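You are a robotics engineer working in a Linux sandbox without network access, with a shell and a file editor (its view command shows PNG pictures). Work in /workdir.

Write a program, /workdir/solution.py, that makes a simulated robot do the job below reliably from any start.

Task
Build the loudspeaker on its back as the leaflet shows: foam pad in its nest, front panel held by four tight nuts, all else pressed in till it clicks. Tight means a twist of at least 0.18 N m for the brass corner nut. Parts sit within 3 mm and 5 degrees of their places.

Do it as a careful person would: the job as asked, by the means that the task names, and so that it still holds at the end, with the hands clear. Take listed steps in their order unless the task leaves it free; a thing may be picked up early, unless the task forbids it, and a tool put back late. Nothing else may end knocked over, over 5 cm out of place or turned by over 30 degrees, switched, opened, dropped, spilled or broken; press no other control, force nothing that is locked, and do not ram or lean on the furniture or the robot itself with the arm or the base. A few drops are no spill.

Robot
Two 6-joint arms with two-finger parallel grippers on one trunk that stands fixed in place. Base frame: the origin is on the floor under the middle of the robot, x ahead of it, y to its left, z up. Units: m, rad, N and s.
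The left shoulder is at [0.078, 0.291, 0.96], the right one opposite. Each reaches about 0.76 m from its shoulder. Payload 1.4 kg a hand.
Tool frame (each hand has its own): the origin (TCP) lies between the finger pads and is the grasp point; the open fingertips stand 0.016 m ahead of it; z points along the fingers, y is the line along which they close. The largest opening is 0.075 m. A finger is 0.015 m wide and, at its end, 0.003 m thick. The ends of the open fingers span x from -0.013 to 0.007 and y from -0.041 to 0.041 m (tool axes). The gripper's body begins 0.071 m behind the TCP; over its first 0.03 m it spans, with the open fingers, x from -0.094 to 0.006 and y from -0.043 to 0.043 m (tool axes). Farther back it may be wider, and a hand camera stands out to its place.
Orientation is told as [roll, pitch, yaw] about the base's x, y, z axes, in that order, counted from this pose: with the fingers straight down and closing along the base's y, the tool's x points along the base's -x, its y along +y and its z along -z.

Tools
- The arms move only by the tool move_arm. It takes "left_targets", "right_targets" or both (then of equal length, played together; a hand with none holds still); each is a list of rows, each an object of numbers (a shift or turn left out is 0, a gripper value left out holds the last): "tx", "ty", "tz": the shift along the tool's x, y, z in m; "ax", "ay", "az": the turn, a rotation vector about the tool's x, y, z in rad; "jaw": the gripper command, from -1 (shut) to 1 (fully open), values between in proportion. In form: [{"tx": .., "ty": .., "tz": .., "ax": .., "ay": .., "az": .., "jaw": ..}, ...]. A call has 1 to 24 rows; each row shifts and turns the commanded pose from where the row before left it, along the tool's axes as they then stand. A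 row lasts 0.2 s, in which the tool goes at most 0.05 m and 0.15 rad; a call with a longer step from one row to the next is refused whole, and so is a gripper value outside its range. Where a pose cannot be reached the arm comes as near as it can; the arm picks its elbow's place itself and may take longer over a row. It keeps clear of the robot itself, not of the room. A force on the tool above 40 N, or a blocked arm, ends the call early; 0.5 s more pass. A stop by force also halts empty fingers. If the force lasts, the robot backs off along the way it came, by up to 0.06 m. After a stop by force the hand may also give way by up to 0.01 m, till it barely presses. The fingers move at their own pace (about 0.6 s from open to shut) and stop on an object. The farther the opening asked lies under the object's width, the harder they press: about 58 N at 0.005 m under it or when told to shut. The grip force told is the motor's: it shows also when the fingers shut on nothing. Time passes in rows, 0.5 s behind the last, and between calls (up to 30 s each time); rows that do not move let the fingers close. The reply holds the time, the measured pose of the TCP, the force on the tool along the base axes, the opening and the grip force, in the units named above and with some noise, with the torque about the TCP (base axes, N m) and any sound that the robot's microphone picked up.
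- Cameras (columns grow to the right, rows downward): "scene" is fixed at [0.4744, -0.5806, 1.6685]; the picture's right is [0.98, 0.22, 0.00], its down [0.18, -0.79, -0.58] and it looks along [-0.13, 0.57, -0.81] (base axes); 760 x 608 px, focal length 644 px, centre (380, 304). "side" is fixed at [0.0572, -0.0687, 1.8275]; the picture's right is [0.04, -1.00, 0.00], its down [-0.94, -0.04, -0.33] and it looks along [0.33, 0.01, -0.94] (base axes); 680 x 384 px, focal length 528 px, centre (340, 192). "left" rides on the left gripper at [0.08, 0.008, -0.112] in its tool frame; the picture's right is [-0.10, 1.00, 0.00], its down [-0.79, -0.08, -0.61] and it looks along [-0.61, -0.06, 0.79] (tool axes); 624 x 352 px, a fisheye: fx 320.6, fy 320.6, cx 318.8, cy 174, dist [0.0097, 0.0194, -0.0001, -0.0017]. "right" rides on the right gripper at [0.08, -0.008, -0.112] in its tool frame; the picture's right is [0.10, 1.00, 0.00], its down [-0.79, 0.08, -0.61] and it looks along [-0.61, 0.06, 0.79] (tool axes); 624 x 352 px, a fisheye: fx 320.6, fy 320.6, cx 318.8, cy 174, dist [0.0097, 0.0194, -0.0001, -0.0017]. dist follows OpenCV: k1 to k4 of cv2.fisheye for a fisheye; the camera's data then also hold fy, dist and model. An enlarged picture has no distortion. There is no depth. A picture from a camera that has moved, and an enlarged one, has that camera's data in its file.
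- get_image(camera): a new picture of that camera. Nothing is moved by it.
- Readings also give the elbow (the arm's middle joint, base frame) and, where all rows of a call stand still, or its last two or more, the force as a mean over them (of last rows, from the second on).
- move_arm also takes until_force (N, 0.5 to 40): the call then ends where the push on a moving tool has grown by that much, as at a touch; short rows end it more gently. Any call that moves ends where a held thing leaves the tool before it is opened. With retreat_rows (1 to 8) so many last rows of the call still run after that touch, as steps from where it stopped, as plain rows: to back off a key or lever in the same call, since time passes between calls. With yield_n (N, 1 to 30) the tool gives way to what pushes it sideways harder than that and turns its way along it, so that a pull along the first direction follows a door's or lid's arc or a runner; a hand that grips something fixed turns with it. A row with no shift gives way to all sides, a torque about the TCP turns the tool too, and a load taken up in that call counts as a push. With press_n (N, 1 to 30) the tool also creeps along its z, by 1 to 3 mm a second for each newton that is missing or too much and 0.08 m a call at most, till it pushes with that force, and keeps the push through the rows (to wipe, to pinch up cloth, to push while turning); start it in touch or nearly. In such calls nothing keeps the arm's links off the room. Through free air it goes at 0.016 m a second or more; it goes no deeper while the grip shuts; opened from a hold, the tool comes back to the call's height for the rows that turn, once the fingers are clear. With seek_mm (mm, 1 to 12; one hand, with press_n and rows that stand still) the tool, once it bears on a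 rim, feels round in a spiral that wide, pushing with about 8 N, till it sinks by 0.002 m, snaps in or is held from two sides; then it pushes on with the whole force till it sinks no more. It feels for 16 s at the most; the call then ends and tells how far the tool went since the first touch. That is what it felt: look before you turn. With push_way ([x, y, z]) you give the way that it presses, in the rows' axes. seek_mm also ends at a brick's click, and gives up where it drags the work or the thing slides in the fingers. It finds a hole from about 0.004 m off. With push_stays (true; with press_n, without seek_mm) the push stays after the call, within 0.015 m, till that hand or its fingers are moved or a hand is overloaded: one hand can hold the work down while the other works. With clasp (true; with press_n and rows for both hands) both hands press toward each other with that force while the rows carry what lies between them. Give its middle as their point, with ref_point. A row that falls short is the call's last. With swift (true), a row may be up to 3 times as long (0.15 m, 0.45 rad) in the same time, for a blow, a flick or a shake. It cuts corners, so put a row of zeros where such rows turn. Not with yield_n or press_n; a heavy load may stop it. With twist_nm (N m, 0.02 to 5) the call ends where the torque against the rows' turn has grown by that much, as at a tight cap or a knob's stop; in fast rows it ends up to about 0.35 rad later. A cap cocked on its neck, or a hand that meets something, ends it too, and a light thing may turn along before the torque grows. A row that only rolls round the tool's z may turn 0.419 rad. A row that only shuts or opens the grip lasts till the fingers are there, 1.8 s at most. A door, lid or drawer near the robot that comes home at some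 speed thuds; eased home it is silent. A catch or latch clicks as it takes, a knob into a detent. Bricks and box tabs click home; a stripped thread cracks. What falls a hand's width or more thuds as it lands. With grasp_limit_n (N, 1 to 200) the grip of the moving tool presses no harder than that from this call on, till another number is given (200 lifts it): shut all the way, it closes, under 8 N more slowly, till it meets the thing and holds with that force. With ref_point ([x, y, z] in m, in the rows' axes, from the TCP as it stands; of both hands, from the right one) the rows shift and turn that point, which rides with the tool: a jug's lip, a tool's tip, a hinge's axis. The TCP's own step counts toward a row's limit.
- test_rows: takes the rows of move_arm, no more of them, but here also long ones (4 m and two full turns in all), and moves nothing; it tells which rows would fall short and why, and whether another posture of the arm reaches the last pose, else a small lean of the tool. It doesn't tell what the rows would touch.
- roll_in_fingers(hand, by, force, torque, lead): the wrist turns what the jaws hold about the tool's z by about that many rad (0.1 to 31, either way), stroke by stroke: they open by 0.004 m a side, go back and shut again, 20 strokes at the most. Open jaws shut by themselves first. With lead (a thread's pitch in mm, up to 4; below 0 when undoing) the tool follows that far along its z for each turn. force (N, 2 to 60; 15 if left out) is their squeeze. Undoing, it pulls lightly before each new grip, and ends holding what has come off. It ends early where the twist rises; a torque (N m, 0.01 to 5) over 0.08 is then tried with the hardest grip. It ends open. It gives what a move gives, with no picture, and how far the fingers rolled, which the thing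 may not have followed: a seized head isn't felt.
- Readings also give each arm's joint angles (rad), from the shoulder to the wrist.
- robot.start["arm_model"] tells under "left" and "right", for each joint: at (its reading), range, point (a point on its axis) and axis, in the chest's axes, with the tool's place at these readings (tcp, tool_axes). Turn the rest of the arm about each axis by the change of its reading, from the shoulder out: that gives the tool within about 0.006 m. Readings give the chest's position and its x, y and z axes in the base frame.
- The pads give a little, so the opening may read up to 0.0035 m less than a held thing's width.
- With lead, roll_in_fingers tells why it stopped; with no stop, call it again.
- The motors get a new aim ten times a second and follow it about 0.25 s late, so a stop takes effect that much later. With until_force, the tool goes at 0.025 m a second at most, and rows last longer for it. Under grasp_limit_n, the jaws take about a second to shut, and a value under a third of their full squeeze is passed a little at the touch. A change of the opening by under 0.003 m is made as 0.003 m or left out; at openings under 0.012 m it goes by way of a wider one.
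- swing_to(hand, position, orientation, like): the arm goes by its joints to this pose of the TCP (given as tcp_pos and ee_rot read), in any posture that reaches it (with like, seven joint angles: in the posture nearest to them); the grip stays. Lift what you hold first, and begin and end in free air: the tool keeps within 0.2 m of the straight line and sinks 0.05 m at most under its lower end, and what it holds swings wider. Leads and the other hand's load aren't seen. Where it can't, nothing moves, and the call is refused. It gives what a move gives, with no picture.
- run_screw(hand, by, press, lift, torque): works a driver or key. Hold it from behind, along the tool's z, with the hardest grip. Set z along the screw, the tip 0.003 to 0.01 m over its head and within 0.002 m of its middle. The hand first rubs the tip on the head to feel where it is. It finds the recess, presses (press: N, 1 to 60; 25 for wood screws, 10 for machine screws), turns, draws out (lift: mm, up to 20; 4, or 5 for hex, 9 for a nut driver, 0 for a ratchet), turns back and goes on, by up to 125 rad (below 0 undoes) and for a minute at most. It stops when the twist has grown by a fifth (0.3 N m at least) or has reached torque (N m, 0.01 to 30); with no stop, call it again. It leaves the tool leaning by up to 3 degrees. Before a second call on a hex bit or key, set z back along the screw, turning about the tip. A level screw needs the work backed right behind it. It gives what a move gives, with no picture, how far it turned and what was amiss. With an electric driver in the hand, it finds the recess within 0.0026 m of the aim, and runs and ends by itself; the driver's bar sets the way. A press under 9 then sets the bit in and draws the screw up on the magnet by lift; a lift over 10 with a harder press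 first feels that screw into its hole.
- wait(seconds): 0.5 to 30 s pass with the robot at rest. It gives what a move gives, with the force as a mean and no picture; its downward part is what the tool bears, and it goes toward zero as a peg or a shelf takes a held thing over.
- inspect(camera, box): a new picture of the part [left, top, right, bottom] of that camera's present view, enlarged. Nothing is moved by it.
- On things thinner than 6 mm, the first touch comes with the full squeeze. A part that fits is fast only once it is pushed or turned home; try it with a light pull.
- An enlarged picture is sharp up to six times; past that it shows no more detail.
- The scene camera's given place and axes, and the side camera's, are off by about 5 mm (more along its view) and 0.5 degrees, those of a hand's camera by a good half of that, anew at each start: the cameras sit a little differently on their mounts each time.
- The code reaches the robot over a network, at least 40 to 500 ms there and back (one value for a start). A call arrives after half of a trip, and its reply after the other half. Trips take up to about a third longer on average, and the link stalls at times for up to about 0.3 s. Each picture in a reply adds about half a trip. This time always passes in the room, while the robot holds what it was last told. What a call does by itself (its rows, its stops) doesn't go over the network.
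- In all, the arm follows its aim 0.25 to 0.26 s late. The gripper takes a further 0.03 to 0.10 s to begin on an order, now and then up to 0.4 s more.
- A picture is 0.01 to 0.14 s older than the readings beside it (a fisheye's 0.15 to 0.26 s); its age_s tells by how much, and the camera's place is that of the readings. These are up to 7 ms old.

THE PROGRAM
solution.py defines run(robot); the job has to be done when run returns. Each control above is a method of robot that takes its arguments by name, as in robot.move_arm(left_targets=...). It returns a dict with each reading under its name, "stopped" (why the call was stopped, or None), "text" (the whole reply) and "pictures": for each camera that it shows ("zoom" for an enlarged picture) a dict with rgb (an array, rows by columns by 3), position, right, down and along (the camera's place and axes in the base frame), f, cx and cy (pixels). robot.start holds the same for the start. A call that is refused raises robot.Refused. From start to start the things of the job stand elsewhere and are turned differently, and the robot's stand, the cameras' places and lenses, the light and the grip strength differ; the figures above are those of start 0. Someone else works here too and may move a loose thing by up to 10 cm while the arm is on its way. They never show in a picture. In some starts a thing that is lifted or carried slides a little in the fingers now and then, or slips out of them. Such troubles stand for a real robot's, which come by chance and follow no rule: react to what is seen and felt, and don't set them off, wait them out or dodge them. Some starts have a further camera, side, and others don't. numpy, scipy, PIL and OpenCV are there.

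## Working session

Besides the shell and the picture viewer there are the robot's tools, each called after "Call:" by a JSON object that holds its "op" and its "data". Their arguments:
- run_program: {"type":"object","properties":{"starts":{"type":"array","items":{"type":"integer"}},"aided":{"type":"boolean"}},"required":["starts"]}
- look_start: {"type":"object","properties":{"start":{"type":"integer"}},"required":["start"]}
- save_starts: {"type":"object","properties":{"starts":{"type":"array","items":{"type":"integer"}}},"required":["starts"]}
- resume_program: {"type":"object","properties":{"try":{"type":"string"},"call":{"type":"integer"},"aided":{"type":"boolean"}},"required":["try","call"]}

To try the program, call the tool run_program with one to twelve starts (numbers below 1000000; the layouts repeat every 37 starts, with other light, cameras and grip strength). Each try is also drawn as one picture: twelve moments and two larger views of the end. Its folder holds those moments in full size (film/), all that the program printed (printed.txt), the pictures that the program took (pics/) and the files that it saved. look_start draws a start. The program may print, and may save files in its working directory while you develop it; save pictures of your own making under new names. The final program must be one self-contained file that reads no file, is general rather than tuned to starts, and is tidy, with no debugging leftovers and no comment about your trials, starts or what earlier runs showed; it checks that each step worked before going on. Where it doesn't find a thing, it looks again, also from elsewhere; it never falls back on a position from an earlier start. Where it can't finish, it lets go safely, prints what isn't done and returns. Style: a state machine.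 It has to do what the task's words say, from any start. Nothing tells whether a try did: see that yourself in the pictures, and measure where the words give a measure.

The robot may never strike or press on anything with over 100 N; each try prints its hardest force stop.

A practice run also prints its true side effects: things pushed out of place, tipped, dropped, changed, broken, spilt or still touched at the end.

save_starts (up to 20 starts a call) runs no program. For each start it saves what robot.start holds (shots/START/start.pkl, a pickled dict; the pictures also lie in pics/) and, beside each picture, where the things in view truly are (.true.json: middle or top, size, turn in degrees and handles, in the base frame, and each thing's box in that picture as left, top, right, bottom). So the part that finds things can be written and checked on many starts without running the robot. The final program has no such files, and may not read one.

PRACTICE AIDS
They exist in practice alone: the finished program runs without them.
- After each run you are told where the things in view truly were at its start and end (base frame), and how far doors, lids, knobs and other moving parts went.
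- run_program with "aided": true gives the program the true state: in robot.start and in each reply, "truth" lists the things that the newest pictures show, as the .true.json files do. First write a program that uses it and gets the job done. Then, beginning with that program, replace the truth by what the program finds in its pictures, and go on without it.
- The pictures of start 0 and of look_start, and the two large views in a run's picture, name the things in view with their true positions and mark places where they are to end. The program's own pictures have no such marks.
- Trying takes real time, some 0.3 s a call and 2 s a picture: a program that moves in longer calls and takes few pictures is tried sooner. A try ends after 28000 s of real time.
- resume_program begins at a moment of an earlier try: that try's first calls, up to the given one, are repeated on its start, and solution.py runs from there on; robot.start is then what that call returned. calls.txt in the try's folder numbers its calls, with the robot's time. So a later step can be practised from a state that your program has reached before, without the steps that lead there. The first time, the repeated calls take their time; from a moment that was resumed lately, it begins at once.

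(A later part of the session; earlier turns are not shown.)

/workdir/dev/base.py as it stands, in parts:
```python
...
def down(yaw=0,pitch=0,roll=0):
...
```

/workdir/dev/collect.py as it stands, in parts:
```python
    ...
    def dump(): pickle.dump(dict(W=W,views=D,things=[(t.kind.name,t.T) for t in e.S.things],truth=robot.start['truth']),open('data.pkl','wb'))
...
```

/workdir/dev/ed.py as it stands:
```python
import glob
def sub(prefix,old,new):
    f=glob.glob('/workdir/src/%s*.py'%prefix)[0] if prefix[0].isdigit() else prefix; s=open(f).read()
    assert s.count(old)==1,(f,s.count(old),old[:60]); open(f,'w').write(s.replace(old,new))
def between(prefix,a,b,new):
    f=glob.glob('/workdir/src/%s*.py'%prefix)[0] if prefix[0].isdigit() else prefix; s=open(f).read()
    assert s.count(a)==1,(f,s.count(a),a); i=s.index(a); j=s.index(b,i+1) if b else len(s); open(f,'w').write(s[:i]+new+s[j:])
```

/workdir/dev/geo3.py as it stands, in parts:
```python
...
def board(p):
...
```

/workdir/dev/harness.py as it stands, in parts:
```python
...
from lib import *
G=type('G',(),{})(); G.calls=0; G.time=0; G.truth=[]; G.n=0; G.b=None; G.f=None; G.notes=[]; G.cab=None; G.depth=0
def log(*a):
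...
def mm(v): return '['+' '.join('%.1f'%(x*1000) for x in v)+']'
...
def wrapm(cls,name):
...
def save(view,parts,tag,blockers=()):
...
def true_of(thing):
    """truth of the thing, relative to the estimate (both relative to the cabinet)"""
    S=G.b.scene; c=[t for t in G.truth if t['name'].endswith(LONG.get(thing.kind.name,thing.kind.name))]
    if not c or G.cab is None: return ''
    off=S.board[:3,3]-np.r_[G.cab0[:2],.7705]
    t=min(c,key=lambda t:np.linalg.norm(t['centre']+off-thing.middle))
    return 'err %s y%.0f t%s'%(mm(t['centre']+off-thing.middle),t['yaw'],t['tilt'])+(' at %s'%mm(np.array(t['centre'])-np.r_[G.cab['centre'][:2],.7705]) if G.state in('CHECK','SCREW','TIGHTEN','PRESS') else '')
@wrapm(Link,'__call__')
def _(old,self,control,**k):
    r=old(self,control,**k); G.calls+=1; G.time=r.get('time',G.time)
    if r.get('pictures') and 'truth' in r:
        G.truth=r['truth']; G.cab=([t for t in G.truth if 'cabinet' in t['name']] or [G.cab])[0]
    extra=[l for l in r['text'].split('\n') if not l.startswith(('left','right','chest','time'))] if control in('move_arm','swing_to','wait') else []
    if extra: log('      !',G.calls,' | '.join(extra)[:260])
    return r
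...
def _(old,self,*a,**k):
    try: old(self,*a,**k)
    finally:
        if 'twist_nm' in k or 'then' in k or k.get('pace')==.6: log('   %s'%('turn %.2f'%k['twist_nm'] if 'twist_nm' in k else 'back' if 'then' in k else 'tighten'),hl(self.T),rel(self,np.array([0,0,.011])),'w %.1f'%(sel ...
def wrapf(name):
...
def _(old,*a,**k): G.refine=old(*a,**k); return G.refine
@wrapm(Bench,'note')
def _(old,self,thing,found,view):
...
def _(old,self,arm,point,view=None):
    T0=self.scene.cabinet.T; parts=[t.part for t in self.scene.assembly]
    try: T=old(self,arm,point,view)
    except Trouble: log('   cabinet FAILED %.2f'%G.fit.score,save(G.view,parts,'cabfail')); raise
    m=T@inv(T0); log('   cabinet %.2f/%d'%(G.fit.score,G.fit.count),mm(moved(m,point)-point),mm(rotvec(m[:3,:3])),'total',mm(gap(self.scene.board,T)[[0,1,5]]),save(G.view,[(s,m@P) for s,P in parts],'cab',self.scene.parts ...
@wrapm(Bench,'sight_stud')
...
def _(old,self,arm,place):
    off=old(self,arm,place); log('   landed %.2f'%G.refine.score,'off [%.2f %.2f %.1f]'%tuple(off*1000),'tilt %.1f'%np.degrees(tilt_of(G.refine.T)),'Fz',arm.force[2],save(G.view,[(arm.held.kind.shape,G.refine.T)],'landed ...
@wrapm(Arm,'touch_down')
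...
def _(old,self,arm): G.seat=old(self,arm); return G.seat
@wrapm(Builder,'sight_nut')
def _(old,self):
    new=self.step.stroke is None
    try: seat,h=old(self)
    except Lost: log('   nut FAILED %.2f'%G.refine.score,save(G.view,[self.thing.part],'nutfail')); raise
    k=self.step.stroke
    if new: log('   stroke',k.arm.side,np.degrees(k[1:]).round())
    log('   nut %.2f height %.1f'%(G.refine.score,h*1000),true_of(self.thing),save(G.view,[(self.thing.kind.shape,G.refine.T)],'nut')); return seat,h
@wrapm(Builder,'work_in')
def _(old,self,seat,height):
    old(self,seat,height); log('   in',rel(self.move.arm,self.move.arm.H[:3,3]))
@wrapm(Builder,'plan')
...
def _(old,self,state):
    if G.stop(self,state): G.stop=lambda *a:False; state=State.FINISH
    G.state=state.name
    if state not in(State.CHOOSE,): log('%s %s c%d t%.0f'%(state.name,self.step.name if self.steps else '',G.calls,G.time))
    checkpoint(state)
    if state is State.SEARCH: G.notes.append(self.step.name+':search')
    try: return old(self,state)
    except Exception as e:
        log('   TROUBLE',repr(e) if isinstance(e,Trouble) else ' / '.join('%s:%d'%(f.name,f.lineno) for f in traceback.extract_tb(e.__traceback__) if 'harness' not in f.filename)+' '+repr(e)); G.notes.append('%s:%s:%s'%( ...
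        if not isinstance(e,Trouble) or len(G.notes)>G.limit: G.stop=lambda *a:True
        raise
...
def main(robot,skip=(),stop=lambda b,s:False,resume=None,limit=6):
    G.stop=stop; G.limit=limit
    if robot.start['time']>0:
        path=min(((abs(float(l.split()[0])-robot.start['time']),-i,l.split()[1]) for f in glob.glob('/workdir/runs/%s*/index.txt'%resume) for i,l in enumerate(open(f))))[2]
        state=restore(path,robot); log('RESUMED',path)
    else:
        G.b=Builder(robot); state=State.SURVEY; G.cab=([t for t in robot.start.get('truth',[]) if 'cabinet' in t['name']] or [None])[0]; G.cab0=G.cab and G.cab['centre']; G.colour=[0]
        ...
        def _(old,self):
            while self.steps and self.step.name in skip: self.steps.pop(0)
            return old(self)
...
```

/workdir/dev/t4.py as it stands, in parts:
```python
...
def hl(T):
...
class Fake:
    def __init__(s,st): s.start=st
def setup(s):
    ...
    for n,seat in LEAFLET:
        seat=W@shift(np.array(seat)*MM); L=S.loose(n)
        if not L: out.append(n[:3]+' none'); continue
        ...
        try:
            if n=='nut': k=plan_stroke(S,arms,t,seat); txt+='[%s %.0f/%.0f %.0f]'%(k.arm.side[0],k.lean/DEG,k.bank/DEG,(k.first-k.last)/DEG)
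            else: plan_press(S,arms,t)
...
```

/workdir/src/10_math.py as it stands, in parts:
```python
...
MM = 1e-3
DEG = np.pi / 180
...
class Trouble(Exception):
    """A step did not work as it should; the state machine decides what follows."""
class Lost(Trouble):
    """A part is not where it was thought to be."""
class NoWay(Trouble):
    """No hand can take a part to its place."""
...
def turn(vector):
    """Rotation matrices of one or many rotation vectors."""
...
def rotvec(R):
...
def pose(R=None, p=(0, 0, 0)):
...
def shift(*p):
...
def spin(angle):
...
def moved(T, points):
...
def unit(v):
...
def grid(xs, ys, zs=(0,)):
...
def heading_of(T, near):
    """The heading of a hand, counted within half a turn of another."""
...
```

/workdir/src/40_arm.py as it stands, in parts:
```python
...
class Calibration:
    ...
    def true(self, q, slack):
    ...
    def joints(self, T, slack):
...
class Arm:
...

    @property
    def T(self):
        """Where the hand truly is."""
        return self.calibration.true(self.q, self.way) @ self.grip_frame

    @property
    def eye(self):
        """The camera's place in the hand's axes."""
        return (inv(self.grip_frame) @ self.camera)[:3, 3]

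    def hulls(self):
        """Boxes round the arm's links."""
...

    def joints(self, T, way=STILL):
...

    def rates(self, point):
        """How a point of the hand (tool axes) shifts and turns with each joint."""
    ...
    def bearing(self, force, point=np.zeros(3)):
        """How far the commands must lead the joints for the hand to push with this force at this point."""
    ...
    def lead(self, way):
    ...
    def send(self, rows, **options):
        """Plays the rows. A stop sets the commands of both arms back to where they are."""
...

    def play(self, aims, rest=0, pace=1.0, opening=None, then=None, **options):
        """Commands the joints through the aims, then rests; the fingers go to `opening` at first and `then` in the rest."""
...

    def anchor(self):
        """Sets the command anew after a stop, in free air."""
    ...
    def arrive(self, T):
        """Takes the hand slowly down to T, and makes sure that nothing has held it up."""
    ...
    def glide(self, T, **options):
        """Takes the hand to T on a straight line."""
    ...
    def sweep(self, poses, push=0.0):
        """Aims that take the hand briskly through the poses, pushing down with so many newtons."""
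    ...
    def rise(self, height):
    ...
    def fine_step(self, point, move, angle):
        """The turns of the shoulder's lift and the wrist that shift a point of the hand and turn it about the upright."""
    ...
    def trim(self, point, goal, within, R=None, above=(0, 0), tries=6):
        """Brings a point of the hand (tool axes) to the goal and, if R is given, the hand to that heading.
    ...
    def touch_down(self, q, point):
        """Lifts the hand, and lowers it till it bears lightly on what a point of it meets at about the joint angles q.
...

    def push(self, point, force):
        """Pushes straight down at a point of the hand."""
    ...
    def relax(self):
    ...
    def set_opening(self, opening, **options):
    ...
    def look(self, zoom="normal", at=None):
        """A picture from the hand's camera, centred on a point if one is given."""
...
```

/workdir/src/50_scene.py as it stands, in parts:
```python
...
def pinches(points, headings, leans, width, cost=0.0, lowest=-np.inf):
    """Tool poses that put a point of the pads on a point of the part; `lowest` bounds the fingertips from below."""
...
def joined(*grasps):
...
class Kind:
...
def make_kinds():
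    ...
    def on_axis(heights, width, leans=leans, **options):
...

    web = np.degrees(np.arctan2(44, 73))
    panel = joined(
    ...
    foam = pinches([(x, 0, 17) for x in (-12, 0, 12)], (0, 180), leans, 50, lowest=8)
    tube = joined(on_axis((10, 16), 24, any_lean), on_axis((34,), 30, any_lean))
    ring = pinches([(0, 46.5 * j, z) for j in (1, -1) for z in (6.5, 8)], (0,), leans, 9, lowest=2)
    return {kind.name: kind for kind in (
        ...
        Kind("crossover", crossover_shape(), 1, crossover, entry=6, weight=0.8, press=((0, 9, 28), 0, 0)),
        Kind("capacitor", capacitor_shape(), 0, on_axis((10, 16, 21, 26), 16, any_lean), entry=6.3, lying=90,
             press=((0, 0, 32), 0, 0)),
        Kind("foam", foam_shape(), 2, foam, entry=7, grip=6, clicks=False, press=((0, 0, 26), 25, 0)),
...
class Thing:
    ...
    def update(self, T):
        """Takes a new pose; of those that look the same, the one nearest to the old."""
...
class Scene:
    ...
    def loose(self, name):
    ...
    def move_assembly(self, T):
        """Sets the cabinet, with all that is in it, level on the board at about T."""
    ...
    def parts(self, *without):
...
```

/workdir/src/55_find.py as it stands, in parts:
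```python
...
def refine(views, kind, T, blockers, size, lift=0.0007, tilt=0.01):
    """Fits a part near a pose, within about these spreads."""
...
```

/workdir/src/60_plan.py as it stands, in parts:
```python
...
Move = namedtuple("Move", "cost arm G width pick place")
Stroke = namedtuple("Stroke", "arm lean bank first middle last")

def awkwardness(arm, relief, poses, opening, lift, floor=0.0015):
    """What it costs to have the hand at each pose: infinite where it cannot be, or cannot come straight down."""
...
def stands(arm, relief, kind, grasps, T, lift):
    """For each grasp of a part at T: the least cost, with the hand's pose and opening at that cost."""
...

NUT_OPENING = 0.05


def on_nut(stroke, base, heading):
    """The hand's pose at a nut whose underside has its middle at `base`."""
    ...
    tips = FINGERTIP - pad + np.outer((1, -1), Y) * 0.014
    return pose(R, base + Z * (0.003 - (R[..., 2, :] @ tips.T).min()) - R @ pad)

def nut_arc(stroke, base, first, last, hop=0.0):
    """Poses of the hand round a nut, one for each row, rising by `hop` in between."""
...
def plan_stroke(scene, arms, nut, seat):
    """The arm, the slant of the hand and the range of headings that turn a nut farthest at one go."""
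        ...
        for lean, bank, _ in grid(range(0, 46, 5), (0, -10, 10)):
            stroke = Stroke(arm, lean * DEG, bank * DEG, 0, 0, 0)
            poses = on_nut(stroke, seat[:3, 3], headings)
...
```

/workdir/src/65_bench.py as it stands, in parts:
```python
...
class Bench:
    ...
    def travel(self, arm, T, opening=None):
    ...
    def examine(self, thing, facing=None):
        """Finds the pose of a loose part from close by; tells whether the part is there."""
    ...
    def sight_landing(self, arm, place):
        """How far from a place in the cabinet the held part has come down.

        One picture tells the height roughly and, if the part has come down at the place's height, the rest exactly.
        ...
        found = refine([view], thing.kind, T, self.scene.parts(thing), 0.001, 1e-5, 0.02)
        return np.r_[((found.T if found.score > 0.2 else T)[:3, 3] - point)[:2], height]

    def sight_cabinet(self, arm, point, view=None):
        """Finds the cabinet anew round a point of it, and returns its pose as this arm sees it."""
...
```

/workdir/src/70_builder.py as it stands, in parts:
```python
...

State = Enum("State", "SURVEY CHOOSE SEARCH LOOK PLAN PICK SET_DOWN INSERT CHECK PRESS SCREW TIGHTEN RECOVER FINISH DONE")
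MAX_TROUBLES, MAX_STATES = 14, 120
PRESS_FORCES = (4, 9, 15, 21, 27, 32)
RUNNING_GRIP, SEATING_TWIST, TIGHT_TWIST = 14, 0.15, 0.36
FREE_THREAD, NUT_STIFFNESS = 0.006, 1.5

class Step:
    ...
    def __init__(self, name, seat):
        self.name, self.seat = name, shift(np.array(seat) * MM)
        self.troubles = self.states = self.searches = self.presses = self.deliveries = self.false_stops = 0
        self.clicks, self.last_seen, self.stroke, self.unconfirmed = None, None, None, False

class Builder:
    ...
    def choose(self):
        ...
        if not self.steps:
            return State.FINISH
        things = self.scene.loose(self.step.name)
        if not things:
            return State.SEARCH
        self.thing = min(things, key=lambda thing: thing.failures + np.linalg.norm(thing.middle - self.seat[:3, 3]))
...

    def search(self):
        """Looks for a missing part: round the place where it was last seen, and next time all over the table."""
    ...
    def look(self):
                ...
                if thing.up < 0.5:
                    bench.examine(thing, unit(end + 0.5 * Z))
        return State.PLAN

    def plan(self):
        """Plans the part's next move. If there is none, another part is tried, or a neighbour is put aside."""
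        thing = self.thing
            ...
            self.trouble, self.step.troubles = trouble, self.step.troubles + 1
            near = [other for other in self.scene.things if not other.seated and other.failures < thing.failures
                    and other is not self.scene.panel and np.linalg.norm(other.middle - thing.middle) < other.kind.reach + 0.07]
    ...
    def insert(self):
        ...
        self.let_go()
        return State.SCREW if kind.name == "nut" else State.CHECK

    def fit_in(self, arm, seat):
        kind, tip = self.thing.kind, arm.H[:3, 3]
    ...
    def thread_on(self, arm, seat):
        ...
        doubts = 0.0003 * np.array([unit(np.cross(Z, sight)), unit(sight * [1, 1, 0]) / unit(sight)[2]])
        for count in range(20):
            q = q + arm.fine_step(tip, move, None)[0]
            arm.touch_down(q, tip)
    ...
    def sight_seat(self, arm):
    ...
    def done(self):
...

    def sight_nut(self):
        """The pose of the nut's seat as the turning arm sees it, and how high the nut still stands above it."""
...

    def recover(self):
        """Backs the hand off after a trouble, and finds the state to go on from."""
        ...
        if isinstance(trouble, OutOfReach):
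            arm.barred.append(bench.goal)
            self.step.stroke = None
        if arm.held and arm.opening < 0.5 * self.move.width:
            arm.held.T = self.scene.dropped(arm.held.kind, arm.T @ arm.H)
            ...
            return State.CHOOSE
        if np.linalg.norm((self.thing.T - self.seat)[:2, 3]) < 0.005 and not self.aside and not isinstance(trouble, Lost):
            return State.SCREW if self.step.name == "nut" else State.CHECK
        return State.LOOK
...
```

```bash
cd /workdir/dev && cat > e1.py <<'EOF'
from ed import *
# ---- arm
sub('40','''    def push(self, point, force):''','''    def haul(self, T, way, force):
        """Moves toward T against a friction of about this force along `way`; returns a better guess of that friction."""
        aim = self.joints(T) + self.bearing(force * way)
        self.play([aim + self.lead(np.sign(aim - self.q))], rest=1, pace=0.2)
        give = way @ self.rates(np.zeros(3))[:3] @ self.bearing(way)
        return np.clip(force + 0.7 * (T - self.T)[:3, 3] @ way / give, 0, 18)

    def push(self, point, force):''')
between('40','    def play(self, aims','    def anchor','''    def play(self, aims, rest=0, pace=1.0, opening=None, **options):
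        """Commands the joints through the aims, then rests; the fingers set out for the opening at once."""
        rows = self.rows(list(aims) + [aims[-1]] * rest, pace)
        if opening is not None:
            rows[0][1]["jaw"] = jaw(opening)
        self.send(rows, **options)

''')
# ---- plan
sub('60','''Stroke = namedtuple("Stroke", "arm lean bank first middle last")''','''Stroke = namedtuple("Stroke", "arm seat lean bank first middle last drift", defaults=(0, 0, 0, np.zeros((3, 3))))''')
sub('60','''NUT_OPENING = 0.05


def on_nut''','''def berth(scene, arms):
    """The place for the cabinet from which its far studs are in easy reach."""
    studs = moved(scene.board, np.c_[STUDS, np.zeros(4)] * MM)
    reach = np.min([np.linalg.norm((studs - arm.chain.base)[:, :2], axis=1) for arm in arms], 0).max()
    return moved(scene.board, -X * np.clip(reach - 0.515, 0, 0.08))


def free_run(scene, goal):
    """As much of the cabinet's way to the goal, along its length, as no loose part lies in."""
    along, relief = scene.cabinet.T[:3, 0], scene.relief(*scene.assembly)
    length = along @ (goal - scene.cabinet.T[:3, 3])
    lengths = np.linspace(0, length, 21)
    end = moved(scene.cabinet.T, grid([110 * np.sign(length)], range(-68, 69, 4)) * MM)
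    blocked = relief.height(end + np.outer(lengths, along)[:, None], 1).max(1) > scene.board[2, 3] + 0.002
    return along * lengths[max(np.argmax(np.r_[blocked, True]) - 1, 0)]


def plan_slide(scene, arms, move):
    """An arm, its stand astride the cabinet's near end, and the gap that the fingers leave there on each side."""
    x, z, width = (-94.5, FACE - 10, 31) if scene.panel.seated else (-104.7, RIM - 12, 10.4)
    grasps, cabinet, options = pinches([(x, 0, z)], (90, -90), range(-30, 31, 5), width), scene.cabinet, []
    for arm in arms:
        cost, poses, openings = stands(arm, scene.relief(), cabinet.kind, grasps, cabinet.T, PICK_LIFT)
        cost += awkwardness(arm, scene.relief(*scene.assembly), shift(move) @ poses, openings.max(), PICK_LIFT) + grasps.cost
        options.append((cost.min(), arm, Stand(poses[cost.argmin()], openings[cost.argmin()])))
    cost, arm, stand = min(options, key=lambda option: option[0])
    if not np.isfinite(cost):
        raise NoWay("no way to slide the cabinet")
    return arm, stand, (stand.opening - width * MM) / 2


NUT_OPENING = 0.05


def drift_at(stroke, heading):
    """How much farther off the hand sees the nut at a heading than at the stroke's first."""
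    return np.stack([np.interp(heading, (stroke.last, stroke.middle, stroke.first), axis) for axis in stroke.drift.T], -1)


def on_nut''')
sub('60','''    return pose(R, base + Z * (0.003''','''    return pose(R, base + drift_at(stroke, heading) + Z * (0.003''')
sub('60','''Stroke(arm, lean * DEG, bank * DEG, 0, 0, 0)''','''Stroke(arm, seat[:3, 3], lean * DEG, bank * DEG)''')
# ---- bench
sub('65','''        """How far from a place in the cabinet the held part has come down.
''','''        """How far from a place in the cabinet the held part has come down, and whether it was made out.
''')
sub('65','''[:3, 3] - point)[:2], height]
''','''[:3, 3] - point)[:2], height], found.score > 0.25
''')
# ---- builder
sub('70','''"SURVEY CHOOSE SEARCH LOOK PLAN PICK SET_DOWN INSERT CHECK PRESS SCREW TIGHTEN RECOVER FINISH DONE")
MAX_TROUBLES, MAX_STATES = 14, 120''','''"SURVEY CHOOSE SLIDE SEARCH LOOK PLAN PICK SET_DOWN INSERT CHECK PRESS STANCE SCREW TIGHTEN "
                      "RECOVER FINISH DONE")
MAX_TROUBLES, MAX_STATES = 14, 200''')
sub('70','''        self.troubles = self.states = self.searches = self.presses = self.deliveries = self.false_stops = 0
''','''        self.troubles = self.states = self.slides = self.searches = self.presses = self.deliveries = 0
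        self.strokes = self.false_stops = 0
''')
sub('70','''    @property
    def clicked(self):''','''    @property
    def height(self):
        """How far the part is above its seat."""
        return (self.thing.T - self.seat)[2, 3]

    @property
    def off_axis(self):
        return np.linalg.norm((self.thing.middle - self.seat[:3, 3])[:2])

    @property
    def clicked(self):''')
sub('70','''            return State.FINISH
        things = self''','''            return State.FINISH
        if self.step.slides < 2 and np.linalg.norm(self.slide_wanted()) > 0.035:
            return State.SLIDE
        things = self''')
sub('70','''    def search(self):''','''    def slide_wanted(self):
        """The cabinet is drawn near for the fine work, and goes back while a finger still fits into the woofer's hole."""
        if self.step.name == "ring":
            return np.zeros(3)
        return free_run(self.scene, self.scene.board[:3, 3] if self.step.name == "woofer" else berth(self.scene, self.bench.arms))

    def slide(self):
        """Sets the fingers astride the cabinet's near end and drags it along."""
        bench, scene, move, planned = self.bench, self.scene, self.slide_wanted(), self.scene.cabinet.T
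        self.step.slides += 1
        arm, stand, slack = plan_slide(scene, bench.arms, move)
        bench.travel(arm, shift(0, 0, PICK_LIFT) @ stand.T, stand.opening)
        T = bench.sight_cabinet(arm, stand.T[:3, 3]) @ inv(planned) @ stand.T
        arm.arrive(T)
        start, way, end, force = scene.cabinet.T, unit(move), slack + np.linalg.norm(move), 2.0
        for length in np.r_[np.arange(slack, end, 0.008), end, end]:
            force = arm.haul(shift(length * way) @ T, way, force)
            gone = way * max((arm.T - T)[:3, 3] @ way - slack, 0)
            scene.move_assembly(shift(gone) @ start)
        arm.relax()
        arm.glide(shift(gone) @ T, pace=0.3)
        arm.rise(PICK_LIFT)
        bench.sight_cabinet(arm, arm.T[:3, 3])
        return State.CHOOSE

    def search(self):''')
sub('70','''                    bench.examine(thing, unit(end + 0.5 * Z))
        return State.PLAN
''','''                    bench.examine(thing, unit(end + 0.5 * Z))
        on_stud = thing.kind.name == self.step.name == "nut" and self.off_axis < 0.004 and self.height < FREE_THREAD + 0.003
        return State.STANCE if on_stud and self.scene.panel.seated else State.PLAN
''')
sub('70','''        return State.SCREW if kind.name == "nut" else State.CHECK

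    def fit_in''','''        return State.STANCE if kind.name == "nut" else State.CHECK

    def fit_in''')
between('70','        for count in range(20):\n            q = q + arm.fine_step','            wish = ','''        unseen = 0
        for count in range(14):
            q = q + arm.fine_step(tip, move, None)[0]
            arm.touch_down(q, tip)
            off, seen = self.bench.sight_landing(arm, self.step.seat[:3, 3] + entry * Z)
            if np.linalg.norm((moved(arm.T, tip) - seat[:3, 3])[:2]) > 0.007:
                break
            if off[2] < (FREE_THREAD - entry) / 2:
                return
            unseen = 0 if seen else unseen + 1
            if unseen > 1:
                self.step.deliveries += 2
                raise Trouble("the nut has turned in the fingers")
''')
between('70','    def sight_nut(self):','    def recover(self):','''    def put_nut(self, height):
        self.thing.T = shift(0, 0, height) @ self.seat

    def sight_nut(self, arm):
        """Where the nut's seat is as this arm sees it, and how high the nut stands above it if it can be made out."""
        nut, height, view = self.thing, self.height, arm.look("normal", at=self.thing.middle)
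        seat = self.bench.sight_cabinet(arm, self.seat[:3, 3], view) @ self.step.seat
        self.put_nut(height)
        found = refine([view], nut.kind, shift(0, 0, height) @ seat, self.scene.parts(nut), 0.0005, 0.003)
        return seat[:3, 3], (found.T - seat)[2, 3] if found.score > SEEN else None

    def stance(self):
        """Plans the strokes on a nut, and tries one over it to see how the hand's place errs with its heading."""
        nut, step, sightings = self.thing, self.step, []
        self.put_nut(max(self.height, 0))
        stroke = plan_stroke(self.scene, self.bench.arms, nut, self.seat)
        for heading in (stroke.last, stroke.middle, stroke.first):
            self.bench.travel(stroke.arm, on_nut(stroke, nut.T[:3, 3] + 0.01 * Z, heading), NUT_OPENING)
            sightings.append(self.sight_nut(stroke.arm))
        seats, heights = np.array([seat for seat, _ in sightings]), [height for _, height in sightings if height is not None]
        if heights:
            self.put_nut(np.median(heights))
        elif not step.strokes:
            raise Lost("the nut is not on its stud")
        step.stroke = stroke._replace(seat=self.seat[:3, 3], drift=seats - seats[-1])
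        return State.SCREW if self.height < FREE_THREAD + 0.003 or step.strokes > 3 else State.PLAN

    def to_nut(self, heading):
        """Has the open fingers stand round the nut at a heading."""
        stroke = self.step.stroke
        T = on_nut(stroke, self.seat[:3, 3] + max(self.height, 0) * Z, heading)
        miss = gap(stroke.arm.T, T)
        if np.linalg.norm(miss[:3]) > 0.009 or np.linalg.norm(miss[3:]) > 0.2:
            self.bench.travel(stroke.arm, shift(0, 0, 0.008) @ T, NUT_OPENING)
            stroke.arm.arrive(T)

    def grip_nut(self, base, heading, grip):
        nut, arm = self.thing, self.step.stroke.arm
        arm.trim(np.zeros(3), on_nut(self.step.stroke, base, heading)[:3, 3], 0.0012, tries=3)
        arm.set_opening(0.013, grasp_limit_n=grip)
        nut.misses = 0 if 0.017 < arm.opening < 0.026 else nut.misses + 1
        if nut.misses:
            raise (Trouble if nut.misses == 1 else Lost)("the fingers missed the nut")

    def off_nut(self, arm):
        arm.relax()
        arm.set_opening(NUT_OPENING)
        arm.rise(0.022)

    def screw(self):
        """Runs the nut down by one stroke with a light grip, and feels whether it bears on the panel."""
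        step, stroke, arm, height = self.step, self.step.stroke, self.step.stroke.arm, self.height
        self.to_nut(stroke.first)
        base = self.sight_seat(arm)[:3, 3] + max(height, 0) * Z
        self.put_nut(height)
        if np.linalg.norm(self.seat[:3, 3] - stroke.seat) > 0.005:
            return State.STANCE
        self.grip_nut(base, stroke.first, RUNNING_GRIP)
        twist = SEATING_TWIST + 0.04 * step.false_stops
        try:
            arm.play(arm.sweep(nut_arc(stroke, base, stroke.first, stroke.last), push=2 if height > 0.004 else 0.5),
                     pace=2.5, swift=True, twist_nm=twist)
            bears = arm.torque[2] > twist or height < -0.0007
        except OutOfReach:
            raise
        except Stopped:
            bears = True
        heading = heading_of(arm.T, stroke.middle)
        self.put_nut(height - (stroke.first - heading) / (2 * np.pi) * PITCH)
        step.strokes += 1
        if bears:
            self.off_nut(arm)
            return State.TIGHTEN
        back = arm.sweep(nut_arc(stroke, base, heading, stroke.first, hop=0.004))
        arm.play([arm.q + arm.lead(STILL)] + back, rest=2, pace=2.5, opening=NUT_OPENING, swift=True)
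        return State.SCREW

    def tighten(self):
        """Turns the nut on in small steps with the full grip, till it stands the twist."""
        stroke, arm = self.step.stroke, self.step.stroke.arm
        heading, twist = min(stroke.first, stroke.middle + 50 * DEG), 0.0
        self.step.false_stops += 1
        self.to_nut(heading)
        seat, height = self.sight_nut(arm)
        self.put_nut(max(self.height if height is None else height, 0))
        if height is not None and height > 0.0035:
            return State.SCREW
        base = seat - drift_at(stroke, heading)
        self.grip_nut(base, heading, 200)
        grip = inv(on_nut(stroke, base, heading)) @ arm.T
        while twist < TIGHT_TWIST and heading > stroke.last:
            step = np.clip((TIGHT_TWIST + 0.05 - twist) / NUT_STIFFNESS, 2 * DEG, 10 * DEG)
            arm.play(arm.sweep(on_nut(stroke, base, heading - step * np.array([0, 1])) @ grip)[1:], rest=2, pace=0.6)
            heading, twist = heading - step, arm.torque[2]
        holds = twist >= TIGHT_TWIST and arm.opening > 0.017
        self.off_nut(arm)
        return self.done() if holds else State.TIGHTEN if twist > SEATING_TWIST else State.SCREW

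''')
sub('70','FREE_THREAD, NUT_STIFFNESS = 0.006, 1.5','FREE_THREAD, PITCH, NUT_STIFFNESS = 0.006, 0.001, 1.5')
sub('70','''            arm.barred.append(bench.goal)
            self.step.stroke = None
''','''            arm.barred.append(bench.goal)
''')
sub('70','''        if np.linalg.norm((self.thing.T - self.seat)[:2, 3]) < 0.005 and not self.aside and not isinstance(trouble, Lost):
            return State.SCREW if''','''        if self.off_axis < 0.005 and not self.aside and not isinstance(trouble, Lost):
            return State.STANCE if''')
# ---- harness
H='/workdir/dev/harness.py'
sub(H,'''    off=old(self,arm,place); log(''','''    off,seen=old(self,arm,place); log(''')
sub(H,'''G.refine.T)],'landed')); return off''','''G.refine.T)],'landed')); return off,seen''')
between(H,"@wrapm(Builder,'sight_nut')","@wrapm(Builder,'work_in')",'''@wrapm(Builder,'sight_nut')
def _(old,self,arm):
    seat,h=old(self,arm); G.seat=shift(seat)
    log('   nut %.2f height %.1f'%(G.refine.score,-99 if h is None else h*1000),true_of(self.thing),save(G.view,[(self.thing.kind.shape,G.refine.T)],'nut')); return seat,h
@wrapm(Builder,'stance')
def _(old,self):
    s=old(self); k=self.step.stroke; log('   stroke',k.arm.side,np.degrees(k[2:7]).round(),'drift',mm(k.drift[0]),mm(k.drift[1])); return s
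@wrapm(Arm,'haul')
def _(old,self,T,way,force):
    f=old(self,T,way,force); log('   haul %.1f'%force,mm(gap(self.T,T)),'F',self.force); return f
''')
sub(H,"""if 'twist_nm' in k or 'then' in k or k.get('pace')==.6: log('   %s'%('turn %.2f'%k['twist_nm'] if 'twist_nm' in k else 'back' if 'then' in k else 'tighten')""","""if 'swift' in k or k.get('pace')==.6: log('   %s'%('turn %.2f'%k['twist_nm'] if 'twist_nm' in k else 'back' if 'swift' in k else 'tighten')""")
sub(H,"in('CHECK','SCREW','TIGHTEN','PRESS')","in('CHECK','STANCE','TIGHTEN','PRESS')")
sub(H,"""'total',mm(gap(self.scene.board,T)[[0,1,5]]),""","""'total',mm(gap(self.scene.board,T)[[0,1,5]]),'true',mm(np.r_[np.array(G.cab['centre'][:2])-G.cab0[:2],G.cab['yaw']*DEG]) if G.cab else '',""")
EOF
python3 e1.py && python3 names.py | grep -v "unused local"; cat lib.py | head -30; export OMP_NUM_THREADS=1 OPENBLAS_NUM_THREADS=1; (python3 t4.py 0 4 7 11 19 > /tmp/a.txt 2>&1 &  python3 t4.py 1 3 8 10 12 > /tmp/b.txt 2>&1; wait); cat /tmp/a.txt /tmp/b.txt
```

```text
unused: ['run']
unused methods: ['survey', 'choose', 'slide', 'search', 'plan', 'check', 'stance', 'screw', 'tighten', 'recover', 'finish']
long lines: [923]
import glob,pickle,time,json,sys
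sys.path.insert(0,'/workdir/dev')
for _f in sorted(glob.glob('/workdir/src/[0-8]*.py')):
    exec(compile(open(_f).read(),_f,'exec'))
np.set_printoptions(linewidth=200,suppress=True,precision=2)
from mont import mont
def overlay(v,parts,blockers=(),up=1,col=(255,0,255),img=None):
    if img is None:
        img=v.rgb.copy(); e=cv2.morphologyEx(v.free,cv2.MORPH_GRADIENT,np.ones((2,2),np.uint8))>0; img[e]=(0,255,255)
        img=cv2.resize(img,None,fx=up,fy=up,interpolation=cv2.INTER_CUBIC)
    for u in outline_in(v,parts,blockers,np.zeros(3))[0]:
        cv2.circle(img,tuple((((u+.5)*up-.5)*16).round().astype(int).tolist()),14*up,col,-1,cv2.LINE_AA,4)
    return img
def dumpv(v): return dict(rgb=v.rgb,f=v.f,centre=v.centre,T=v.T,free=v.free)
def loadv(d):
    v=View.__new__(View); v.__dict__.update(d); v.blurred={}; return v
def truth(start):
    return {(t['name'],tuple(t['centre'])):t for f in glob.glob(f'/workdir/shots/{start}/pics/*.true.json') for t in json.load(open(f))['things']}.values()
def radial(arm,p,lean,dh=0,bank=0):
    d=np.asarray(p)-arm.chain.base
    return pose(leaning(np.arctan2(d[1],d[0])+dh*DEG,lean*DEG,bank*DEG),p)
Traceback (most recent call last):
  File "/workdir/dev/t4.py", line 20, in <module>
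    arms,S,W=setup(s)
             ~~~~~^^^
  File "/workdir/dev/t4.py", line 9, in setup
    st=pickle.load(open(f'/workdir/shots/{s}/start.pkl','rb')); arms=[Arm(Fake(st),x) for x in('left','right')]; tr=list(truth(s))
                                                                      ~~~^^^^^^^^^^^^
  File "/workdir/src/40_arm.py", line 178, in __init__
    link.arms.append(self)
    ^^^^^^^^^
AttributeError: 'Fake' object has no attribute 'arms'
Traceback (most recent call last):
  File "/workdir/dev/t4.py", line 20, in <module>
    arms,S,W=setup(s)
             ~~~~~^^^
  File "/workdir/dev/t4.py", line 9, in setup
    st=pickle.load(open(f'/workdir/shots/{s}/start.pkl','rb')); arms=[Arm(Fake(st),x) for x in('left','right')]; tr=list(truth(s))
                                                                      ~~~^^^^^^^^^^^^
  File "/workdir/src/40_arm.py", line 178, in __init__
    link.arms.append(self)
    ^^^^^^^^^
AttributeError: 'Fake' object has no attribute 'arms'
```

```bash
cd /workdir/dev && python3 - <<'EOF'
from ed import *
sub('/workdir/dev/t4.py',"def __init__(s,st): s.start=st","def __init__(s,st): s.start=st; s.arms=[]")
sub('/workdir/dev/t4.py',"        seat=W@shift(np.array(seat)*MM); L=S.loose(n)","""        mv=free_run(S,S.board[:3,3] if n=='woofer' else berth(S,arms))
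        if n!='ring' and np.linalg.norm(mv)>.035:
            try: a,st,g=plan_slide(S,arms,mv); out.append('SLIDE %.0f %s %s %.0f'%(mv[0]*1000,a.side[0],hl(st.T),g*1000)); S.move_assembly(shift(mv)@S.cabinet.T)
            except Trouble: out.append('!!slide')
        seat=S.cabinet.T@shift(np.array(seat)*MM); L=S.loose(n)""")
EOF
cat /workdir/src/*.py | sed -n 923p;  export OMP_NUM_THREADS=1 OPENBLAS_NUM_THREADS=1; (python3 t4.py 0 4 7 11 19 > /tmp/a.txt 2>&1 &  python3 t4.py 1 3 8 10 12 > /tmp/b.txt 2>&1; wait); cat /tmp/a.txt /tmp/b.txt
```

```text
            step, effect = self.fine_step(point, goal - moved(self.T, point), None if R is None else rotvec(R @ self.T[:3, :3].T)[2])
0 [0.48 0.04] SLIDE -73 l -90/5/0 11 cr l3 ca l10l3 fo l4 pa l3 nu r2[l 0/0 210] nu l3[l 25/0 160] nu r2[l 0/0 210] nu r3[r 40/0 130] tu r5 tu l4l5 tw r7 SLIDE 73 l -90/15/0 11 wo r4 ri r2 8s
4 [0.33 0.04] cr l2 ca !!no way t fo l3 pa l3 nu l6[l 0/0 210] nu l2[l 0/0 210] nu r2[l 0/0 210] nu r2[r 10/0 210] tu r5 tu r6r5 tw r4 wo r2 ri r2 11s
7 [ 0.43 -0.11] cr l1r4 ca l5l4 fo l5 pa l3 nu r2[r 0/0 210] nu r3[r 35/0 120] nu r2[r 0/0 210] nu r2[r 25/0 160] tu r3r5 tu r9 tw r3 wo r2 ri r2 9s
11 [0.53 0.04] SLIDE -80 l -90/10/0 11 cr l3 ca l3l5l3 fo l5 pa l3 nu r2[l 0/0 210] nu l4[l 40/0 130] nu r3[l 0/0 210] nu r4[r 45/0 110] tu r5 tu r6 tw r10 SLIDE 80 l -90/15/0 11 wo r5 ri r3 8s
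19 [ 0.38 -0.11] cr l6 ca l1l5l3 fo l4 pa l3 nu r1[r 0/0 210] nu r2[r 25/0 160] nu r2[l 0/0 210] nu r2[r 5/0 210] tu r2r5 tu r12 tw r3 wo r2 ri r2 13s
1 [ 0.48 -0.01] cr l1l6 ca r1r5r5 SLIDE -55 r 90/5/0 11 fo l4 pa l3 nu r2[r 0/0 210] nu l4[l 40/0 130] nu r2[l 0/0 210] nu r3[r 35/0 130] tu r5 tu r6 tw r6 SLIDE 55 r 90/15/0 11 wo r3 ri r2 11s
3 [ 0.38 -0.01] cr l4 ca r6r2 fo l3 pa l3 nu r2[l 0/0 210] nu l4[l 25/0 160] nu r2[l 0/0 210] nu r2[r 20/0 170] tu r5 tu r1r5 tw r4 wo r2 ri r2 8s
8 [0.43 0.09] cr l3 ca l5l3 fo l4 pa l3 nu r2[l 0/0 210] nu l3[l 25/0 150] nu l3[l 0/0 210] nu l4[l 45/0 130] tu r5 tu r2l5 tw r11 wo r3 ri r2 8s
10 [ 0.48 -0.06] cr l1l8 ca l1l5l5 fo l4 pa l3 nu r2[r 0/0 210] nu r5[r 45/0 80] nu r2[l 5/0 210] nu r4[r 45/0 120] tu r2 tu r2r5 tw r7 wo r3 ri r2 11s
12 [0.53 0.04] SLIDE -80 l -90/10/0 11 cr l3 ca l2l5l3 fo l5 pa l3 nu r2[l 0/0 210] nu l4[l 40/0 130] nu r3[l 0/0 210] nu r4[r 45/0 110] tu r2r5 tu r6 tw r10 SLIDE 80 l -90/15/0 11 wo r5 ri r3 10s
```

```bash
cd /workdir/dev && python3 - <<'EOF'
from ed import *
sub('40','''            step, effect = self.fine_step(point, goal - moved(self.T, point), None if R is None else rotvec(R @ self.T[:3, :3].T)[2])
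''','''            angle = None if R is None else rotvec(R @ self.T[:3, :3].T)[2]
            step, effect = self.fine_step(point, goal - moved(self.T, point), angle)
''')
sub('/workdir/dev/t4.py',"if n=='nut': k=plan_stroke","if n=='nut': txt+=' '+hl(m.place.T); k=plan_stroke")
EOF
cd /workdir; python3 tools_sum.py 10 1 4 | cut -c1-900; cd dev;  export OMP_NUM_THREADS=1 OPENBLAS_NUM_THREADS=1; python3 t4.py 1 5 11 | cut -c1-400
```

```text
== start 10 ['scene', 'right', 'left', 'side'] scene [ 0.49 -0.2   2.21] f 779.0 (608, 760, 3) chest [-0.0001, 0.0, 0.96] L [0.2664, 0.0684, 1.0138] R [0.3091, -0.2459, 1.0116]
  board [0.476, -0.056, 0.773] -90.0 [0.76, 0.3, 0.026]
   capacitor(-148,267,y57,t90) nut(-105,-105,y-106,t0) nut(-105,-188,y0,t0) nut(-105,-246,y0,t0) nut(-105,-304,y0,t0) panel(0,178,y0,t0) board(-140,357,y168,t0) tube(-28,-215,y0,t0) tube(19,-392,y12,t106) ring(80,-300,y0,t0) cabinet(0,0,y0,t0) tweeter(-146,51,y-1,t0) woofer(80,-160,y0,t0) pad(75,325,y0,t0)
== start 1 ['scene', 'right', 'left', 'side'] scene [-0.11  0.19  2.14] f 835.2 (608, 760, 3) chest [0.0, 0.0001, 0.96] L [0.2729, 0.0385, 1.015] R [0.316, -0.2361, 1.0118]
  board [0.476, -0.006, 0.773] -90.0 [0.76, 0.3, 0.026]
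   capacitor(-144,22,y62,t90) nut(-129,-99,y-24,t0) nut(-134,-164,y125,t0) nut(-132,-244,y-103,t0) nut(-105,-304,y0,t0) panel(0,178,y0,t0) board(-140,339,y-135,t0) tube(-36,-318,y-36,t86) tube(-63,-224,y-107,t86) ring(80,-300,y0,t0) cabinet(0,0,y0,t0) tweeter(-67,-131,y85,t0) woofer(80,-160,y0,t0) pad(75,325,y0,t0)
== start 4 ['scene', 'right', 'left', 'side'] scene [-0.02  0.11  1.88] f 811.0 (608, 760, 3) chest [-0.0, 0.0001, 0.9598] L [0.2561, 0.1021, 1.0128] R [0.2592, -0.0866, 1.012]
  board [0.326, 0.044, 0.773] -90.0 [0.76, 0.3, 0.026]
   capacitor(-137,77,y153,t90) nut(-105,-130,y0,t0) nut(-105,-188,y0,t0) nut(-105,-246,y0,t0) nut(-105,-304,y0,t0) panel(0,178,y0,t0) board(-101,385,y-149,t0) tube(-14,-150,y-3,t84) tube(-79,-104,y-96,t84) leaflet(252,-94,y0,t0) ring(80,-300,y0,t0) cabinet(0,0,y0,t0) tweeter(-43,-331,y-98,t0) woofer(80,-160,y0,t0) pad(75,325,y0,t0)
1 [ 0.48 -0.01] cr l1l6 ca r1r5r5 SLIDE -55 r 90/5/0 11 fo l4 pa l3 nu r2 150/-5/0[r 0/0 210] nu l4 -30/30/0[l 40/0 130] nu r2 -60/0/0[l 0/0 210] nu r3 -90/-20/0[r 35/0 130] tu r5 tu r6 tw r6 SLIDE 55 r 90/15/0 11 wo r3 ri r2 10s
5 [0.43 0.04] cr l4 ca l1l5l3 fo l3 pa l3 nu r2 -60/0/0[l 0/0 210] nu l3 -30/25/0[l 35/0 140] nu r2 -60/-5/0[l 0/0 210] nu r4 30/30/0[r 45/0 120] tu r1r5 tu r5 tw r9 wo r3 ri r2 11s
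11 [0.53 0.04] SLIDE -80 l -90/10/0 11 cr l3 ca l3l5l3 fo l5 pa l3 nu r2 150/0/0[l 0/0 210] nu l4 -15/35/0[l 40/0 130] nu r3 -60/-10/0[l 0/0 210] nu r4 30/35/0[r 45/0 110] tu r5 tu r6 tw r10 SLIDE 80 l -90/15/0 11 wo r5 ri r3 8s
```

```bash
cd /workdir/dev && cat > e2.py <<'EOF'
from ed import *
between('60','def free_run(','def plan_slide','''def in_the_way(scene, move):
    """The loose parts that the cabinet would run into on a move along its length."""
    swept = inv(shift(move / 2) @ scene.cabinet.T)
    half = np.array([0.112 + np.linalg.norm(move) / 2, 0.069])
    return [thing for thing in scene.things if not thing.seated and moved(thing.T, thing.kind.skin)[:, 2].min() < scene.board[2, 3] + 0.005
            and (np.abs(moved(swept @ thing.T, thing.kind.skin)[:, :2]) < half).all(1).any()]


''')
between('70','        if self.step.slides < 2 and','        things = self.scene.loose','''        if self.step.slides < 3 and np.linalg.norm(self.slide_wanted()) > 0.03:
            blockers = in_the_way(self.scene, self.slide_wanted())
            if not blockers:
                return State.SLIDE
            if self.step.name in ("nut", "woofer"):
                self.step.slides += 1
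                self.thing, self.aside = blockers[0], True
                return State.LOOK
''')
between('70','    def slide_wanted(self):','    def slide(self)','''    def slide_wanted(self):
        """The cabinet is drawn near for the fine work, and goes back while a finger still fits into the woofer's hole."""
        goal = self.scene.board[:3, 3] if self.step.name == "woofer" else berth(self.scene, self.bench.arms)
        along = self.scene.cabinet.T[:3, 0] * (self.step.name != "ring")
        return along * (along @ (goal - self.scene.cabinet.T[:3, 3]) + self.step.leeway)

''')
sub('70','''        self.strokes = self.false_stops = 0
''','''        self.strokes = self.false_stops = self.leeway = 0
''')
sub('70','''        """Plans the part's next move. If there is none, another part is tried, or a neighbour is put aside."""''',
'''        """Plans the part's next move. If there is none, another part is tried, or the cabinet or a neighbour makes room."""''')
sub('70','''            near = [other for other''','''            x, y, _ = moved(inv(self.scene.cabinet.T), thing.middle)
            if -0.18 < x < -0.08 and abs(y) < 0.13 and not self.step.leeway and thing.failures > 1:
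                self.step.leeway, self.step.slides = 0.07, 0
                return State.CHOOSE
            near = [other for other''')
sub('/workdir/dev/t4.py',"mv=free_run(S,S.board[:3,3] if n=='woofer' else berth(S,arms))","mv=X*((S.board[:3,3] if n=='woofer' else berth(S,arms))-S.cabinet.T[:3,3]+(.07 if s==4 and n=='capacitor' else 0))")
sub('/workdir/dev/t4.py',"if n!='ring' and np.linalg.norm(mv)>.035:","if np.linalg.norm(mv)>.03 and in_the_way(S,mv): out.append('B:'+in_the_way(S,mv)[0].kind.name[:3])\n        elif n!='ring' and np.linalg.norm(mv)>.03:")
H='/workdir/dev/harness.py'
sub(H,"while self.steps and self.step.name in skip:","while self.steps and (self.step.name in skip or 13-len(self.steps) in skip):")
sub(H,"@wrapm(Bench,'note')",'''def packv(v): return dict(jpg=cv2.imencode('.jpg',v.rgb,[cv2.IMWRITE_JPEG_QUALITY,96,cv2.IMWRITE_JPEG_SAMPLING_FACTOR,cv2.IMWRITE_JPEG_SAMPLING_FACTOR_444])[1],free=cv2.imencode('.png',v.free)[1],f=v.f,centre=v.centre,T=v.T)
@wrapm(Bench,'take_stock')
def _(old,self,views,wanted):
    pickle.dump(dict(views=[packv(v) for v in views],wanted=wanted,board=self.scene.board,things=[(t.kind.name,t.T,t.seated) for t in self.scene.things],truth=list(G.all.values()),cab0=G.cab0),open('stock%04d.pkl'%G.calls,'wb'))
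    c=time.process_time(); old(self,views,wanted); log('   stock cpu %.0f'%(time.process_time()-c))
@wrapm(Bench,'note')''')
sub(H,"G.depth=0","G.depth=0; G.all={}")
sub(H,"        G.truth=r['truth'];","        G.all.update({(t['name'],tuple(np.round(np.array(t['centre'])*100))):t for t in r['truth']})\n        G.truth=r['truth'];")
sub(H,"log('%s %s c%d t%.0f'%(state.name,self.step.name if self.steps else '',G.calls,G.time))","log('%s %s c%d t%.0f u%.0f r%.0f'%(state.name,self.step.name if self.steps else '',G.calls,G.time,time.process_time(),time.time()-G.t0))")
sub(H,"G.stop=stop; G.limit=limit","G.stop=stop; G.limit=limit; G.t0=time.time()")
EOF
python3 e2.py; export OMP_NUM_THREADS=1 OPENBLAS_NUM_THREADS=1; python3 t4.py 4 10 | cut -c1-500
```

```text
4 [0.33 0.04] cr l2 SLIDE 70 l -90/5/0 11 ca !!no way t SLIDE -70 l -90/0/0 11 fo l3 pa l3 nu l6 45/0/0[l 0/0 210] nu l2 -135/-5/0[l 0/0 210] nu r2 180/-5/0[l 0/0 210] nu r2 -75/-5/0[r 10/0 210] tu r5 tu r6r5 tw r4 wo r2 ri r2 12s
10 [ 0.48 -0.06] B:twe cr l1l8 B:twe ca l1l5l5 B:twe fo l4 B:twe pa l3 B:twe nu r2 -75/0/0[r 0/0 210] B:twe nu r5 30/40/0[r 45/0 80] B:twe nu r2 150/0/0[l 5/0 210] B:twe nu r4 15/30/0[r 45/0 120] B:twe tu r2 B:twe tu r2r5 B:twe tw r7 wo r3 ri r2 12s
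```

```bash
cd /workdir/dev && cat > t5.py <<'EOF'
from t4 import *
arms,S,W=setup(4)
t=S.loose('capacitor')[0]; k=t.kind; c=t.middle; print(c)
for shove in (0,.07):
    S.move_assembly(shift(shove,0,0)@W); relief=S.relief()
    row=[]
    for yaw in range(0,360,30):
        t.T=shift(c)@spin(yaw*DEG)@pose(turn(Y*90*DEG))@shift(-k.middle); relief=S.relief()
        r=[stands(a,relief,k,k.grasps,t.T,PICK_LIFT) for a in arms]
        row.append('%d:'%yaw+'/'.join('%d'%np.isfinite(x[0]).sum() for x in r))
    print(shove,*row)
EOF
export OMP_NUM_THREADS=1; python3 t5.py; python3 - <<'EOF'
import cv2,json,glob
for n in ('scene','side'):
    f='/workdir/shots/4/pics/000_%s'%n
    t=[t for t in json.load(open(f+'.true.json'))['things'] if 'capac' in t['name']]
    if not t: continue
    b=t[0]['box']; im=cv2.imread(f+'.png'); x,y=int((b[0]+b[2])/2),int((b[1]+b[3])/2)
    cv2.imwrite('/workdir/view/c_%s.png'%n,cv2.resize(im[max(y-100,0):y+100,max(x-100,0):x+100],None,fx=2.5,fy=2.5,interpolation=cv2.INTER_CUBIC)); print(n,t[0])
EOF
ls /workdir/view/c_*
```

```text
[0.19 0.12 0.78]
0 0:0/0 30:0/0 60:0/0 90:0/0 120:0/0 150:0/0 180:0/0 210:0/0 240:0/0 270:0/0 300:0/0 330:0/0
0.07 0:2/2 30:11/5 60:0/0 90:0/0 120:0/0 150:0/0 180:3/3 210:7/3 240:0/0 270:0/0 300:0/0 330:0/0
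scene {'name': 'blue capacitor', 'centre': [0.189, 0.121, 0.779], 'size': [0.016, 0.016, 0.032], 'yaw': 63.0, 'tilt': 90, 'foot_top_z': [0.771, 0.787], 'box': [331, 323, 355, 336]}
/workdir/view/c_scene.pngTraceback (most recent call last):
  File "<stdin>", line 6, in <module>
KeyError: 'box'
```

View /workdir/view/c_scene.png

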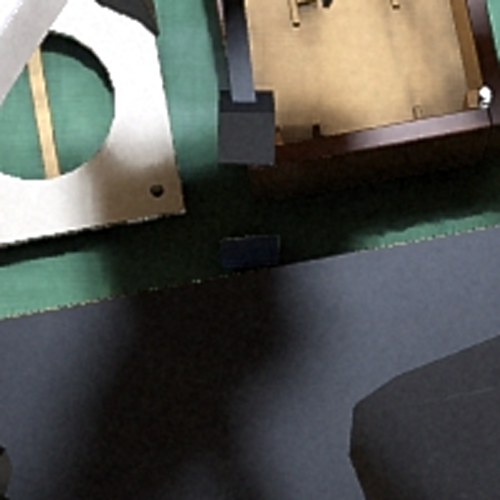

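```bash
cd /workdir/dev && cat > e3.py <<'EOF'
from ed import *
sub('50','''    web = np.degrees''','''    def by_ends(length):
        grasps = on_axis((0,), length, (0,), cost=3.0)
        return [grasps._replace(G=pose(turn(X * angle * DEG), Z * length / 2 * MM) @ grasps.G) for angle in (90, -90)]

    web = np.degrees''')
sub('50','''    tube = joined(on_axis((10, 16), 24, any_lean), on_axis((34,), 30, any_lean))
''','''    capacitor = joined(on_axis((10, 16, 21, 26), 16, any_lean), *by_ends(32))
    tube = joined(on_axis((10, 16), 24, any_lean), on_axis((34,), 30, any_lean), *by_ends(39))
''')
sub('50','''0, on_axis((10, 16, 21, 26), 16, any_lean), entry=6.3, lying=90,
             press=((0, 0, 32), 0, 0)),''','''0, capacitor, entry=6.3, lying=90, press=((0, 0, 32), 0, 0)),''')
EOF
python3 e3.py; export OMP_NUM_THREADS=1; python3 t5.py; python3 t4.py 4 | cut -c1-200; grep -n "def heading_of" -A4 ../src/10_math.py; grep -n "def leaning" -A6 ../src/10_math.py
```

```text
[0.19 0.12 0.78]
0 0:0/0 30:0/0 60:0/0 90:0/0 120:0/0 150:0/0 180:0/0 210:0/0 240:0/0 270:0/0 300:0/0 330:0/0
0.07 0:2/2 30:11/5 60:0/0 90:1/1 120:0/0 150:0/0 180:3/3 210:7/3 240:0/0 270:1/1 300:0/0 330:0/0
4 [0.33 0.04] cr l2 SLIDE 70 l -90/5/0 11 ca !!no way t SLIDE -70 l -90/0/0 11 fo l3 pa l3 nu l6 45/0/0[l 0/0 210] nu l2 -135/-5/0[l 0/0 210] nu r2 180/-5/0[l 0/0 210] nu r2 -75/-5/0[r 10/0 210] tu r5
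102:def heading_of(T, near):
103-    """The heading of a hand, counted within half a turn of another."""
104-    return near + wrap(np.arctan2(-T[0, 1], T[1, 1]) - near)
105-
106-
129:def leaning(heading, lean, bank=0.0):
130-    """Tool axes with the fingers leaning by `lean` from straight down towards `heading`."""
131-    heading, lean, bank = np.broadcast_arrays(heading, lean, bank)
132-    return (turn(np.multiply.outer(heading, Z)) @ turn(np.multiply.outer(-lean, Y))
133-            @ turn(np.multiply.outer(bank, X)) @ FINGERS_DOWN)
```

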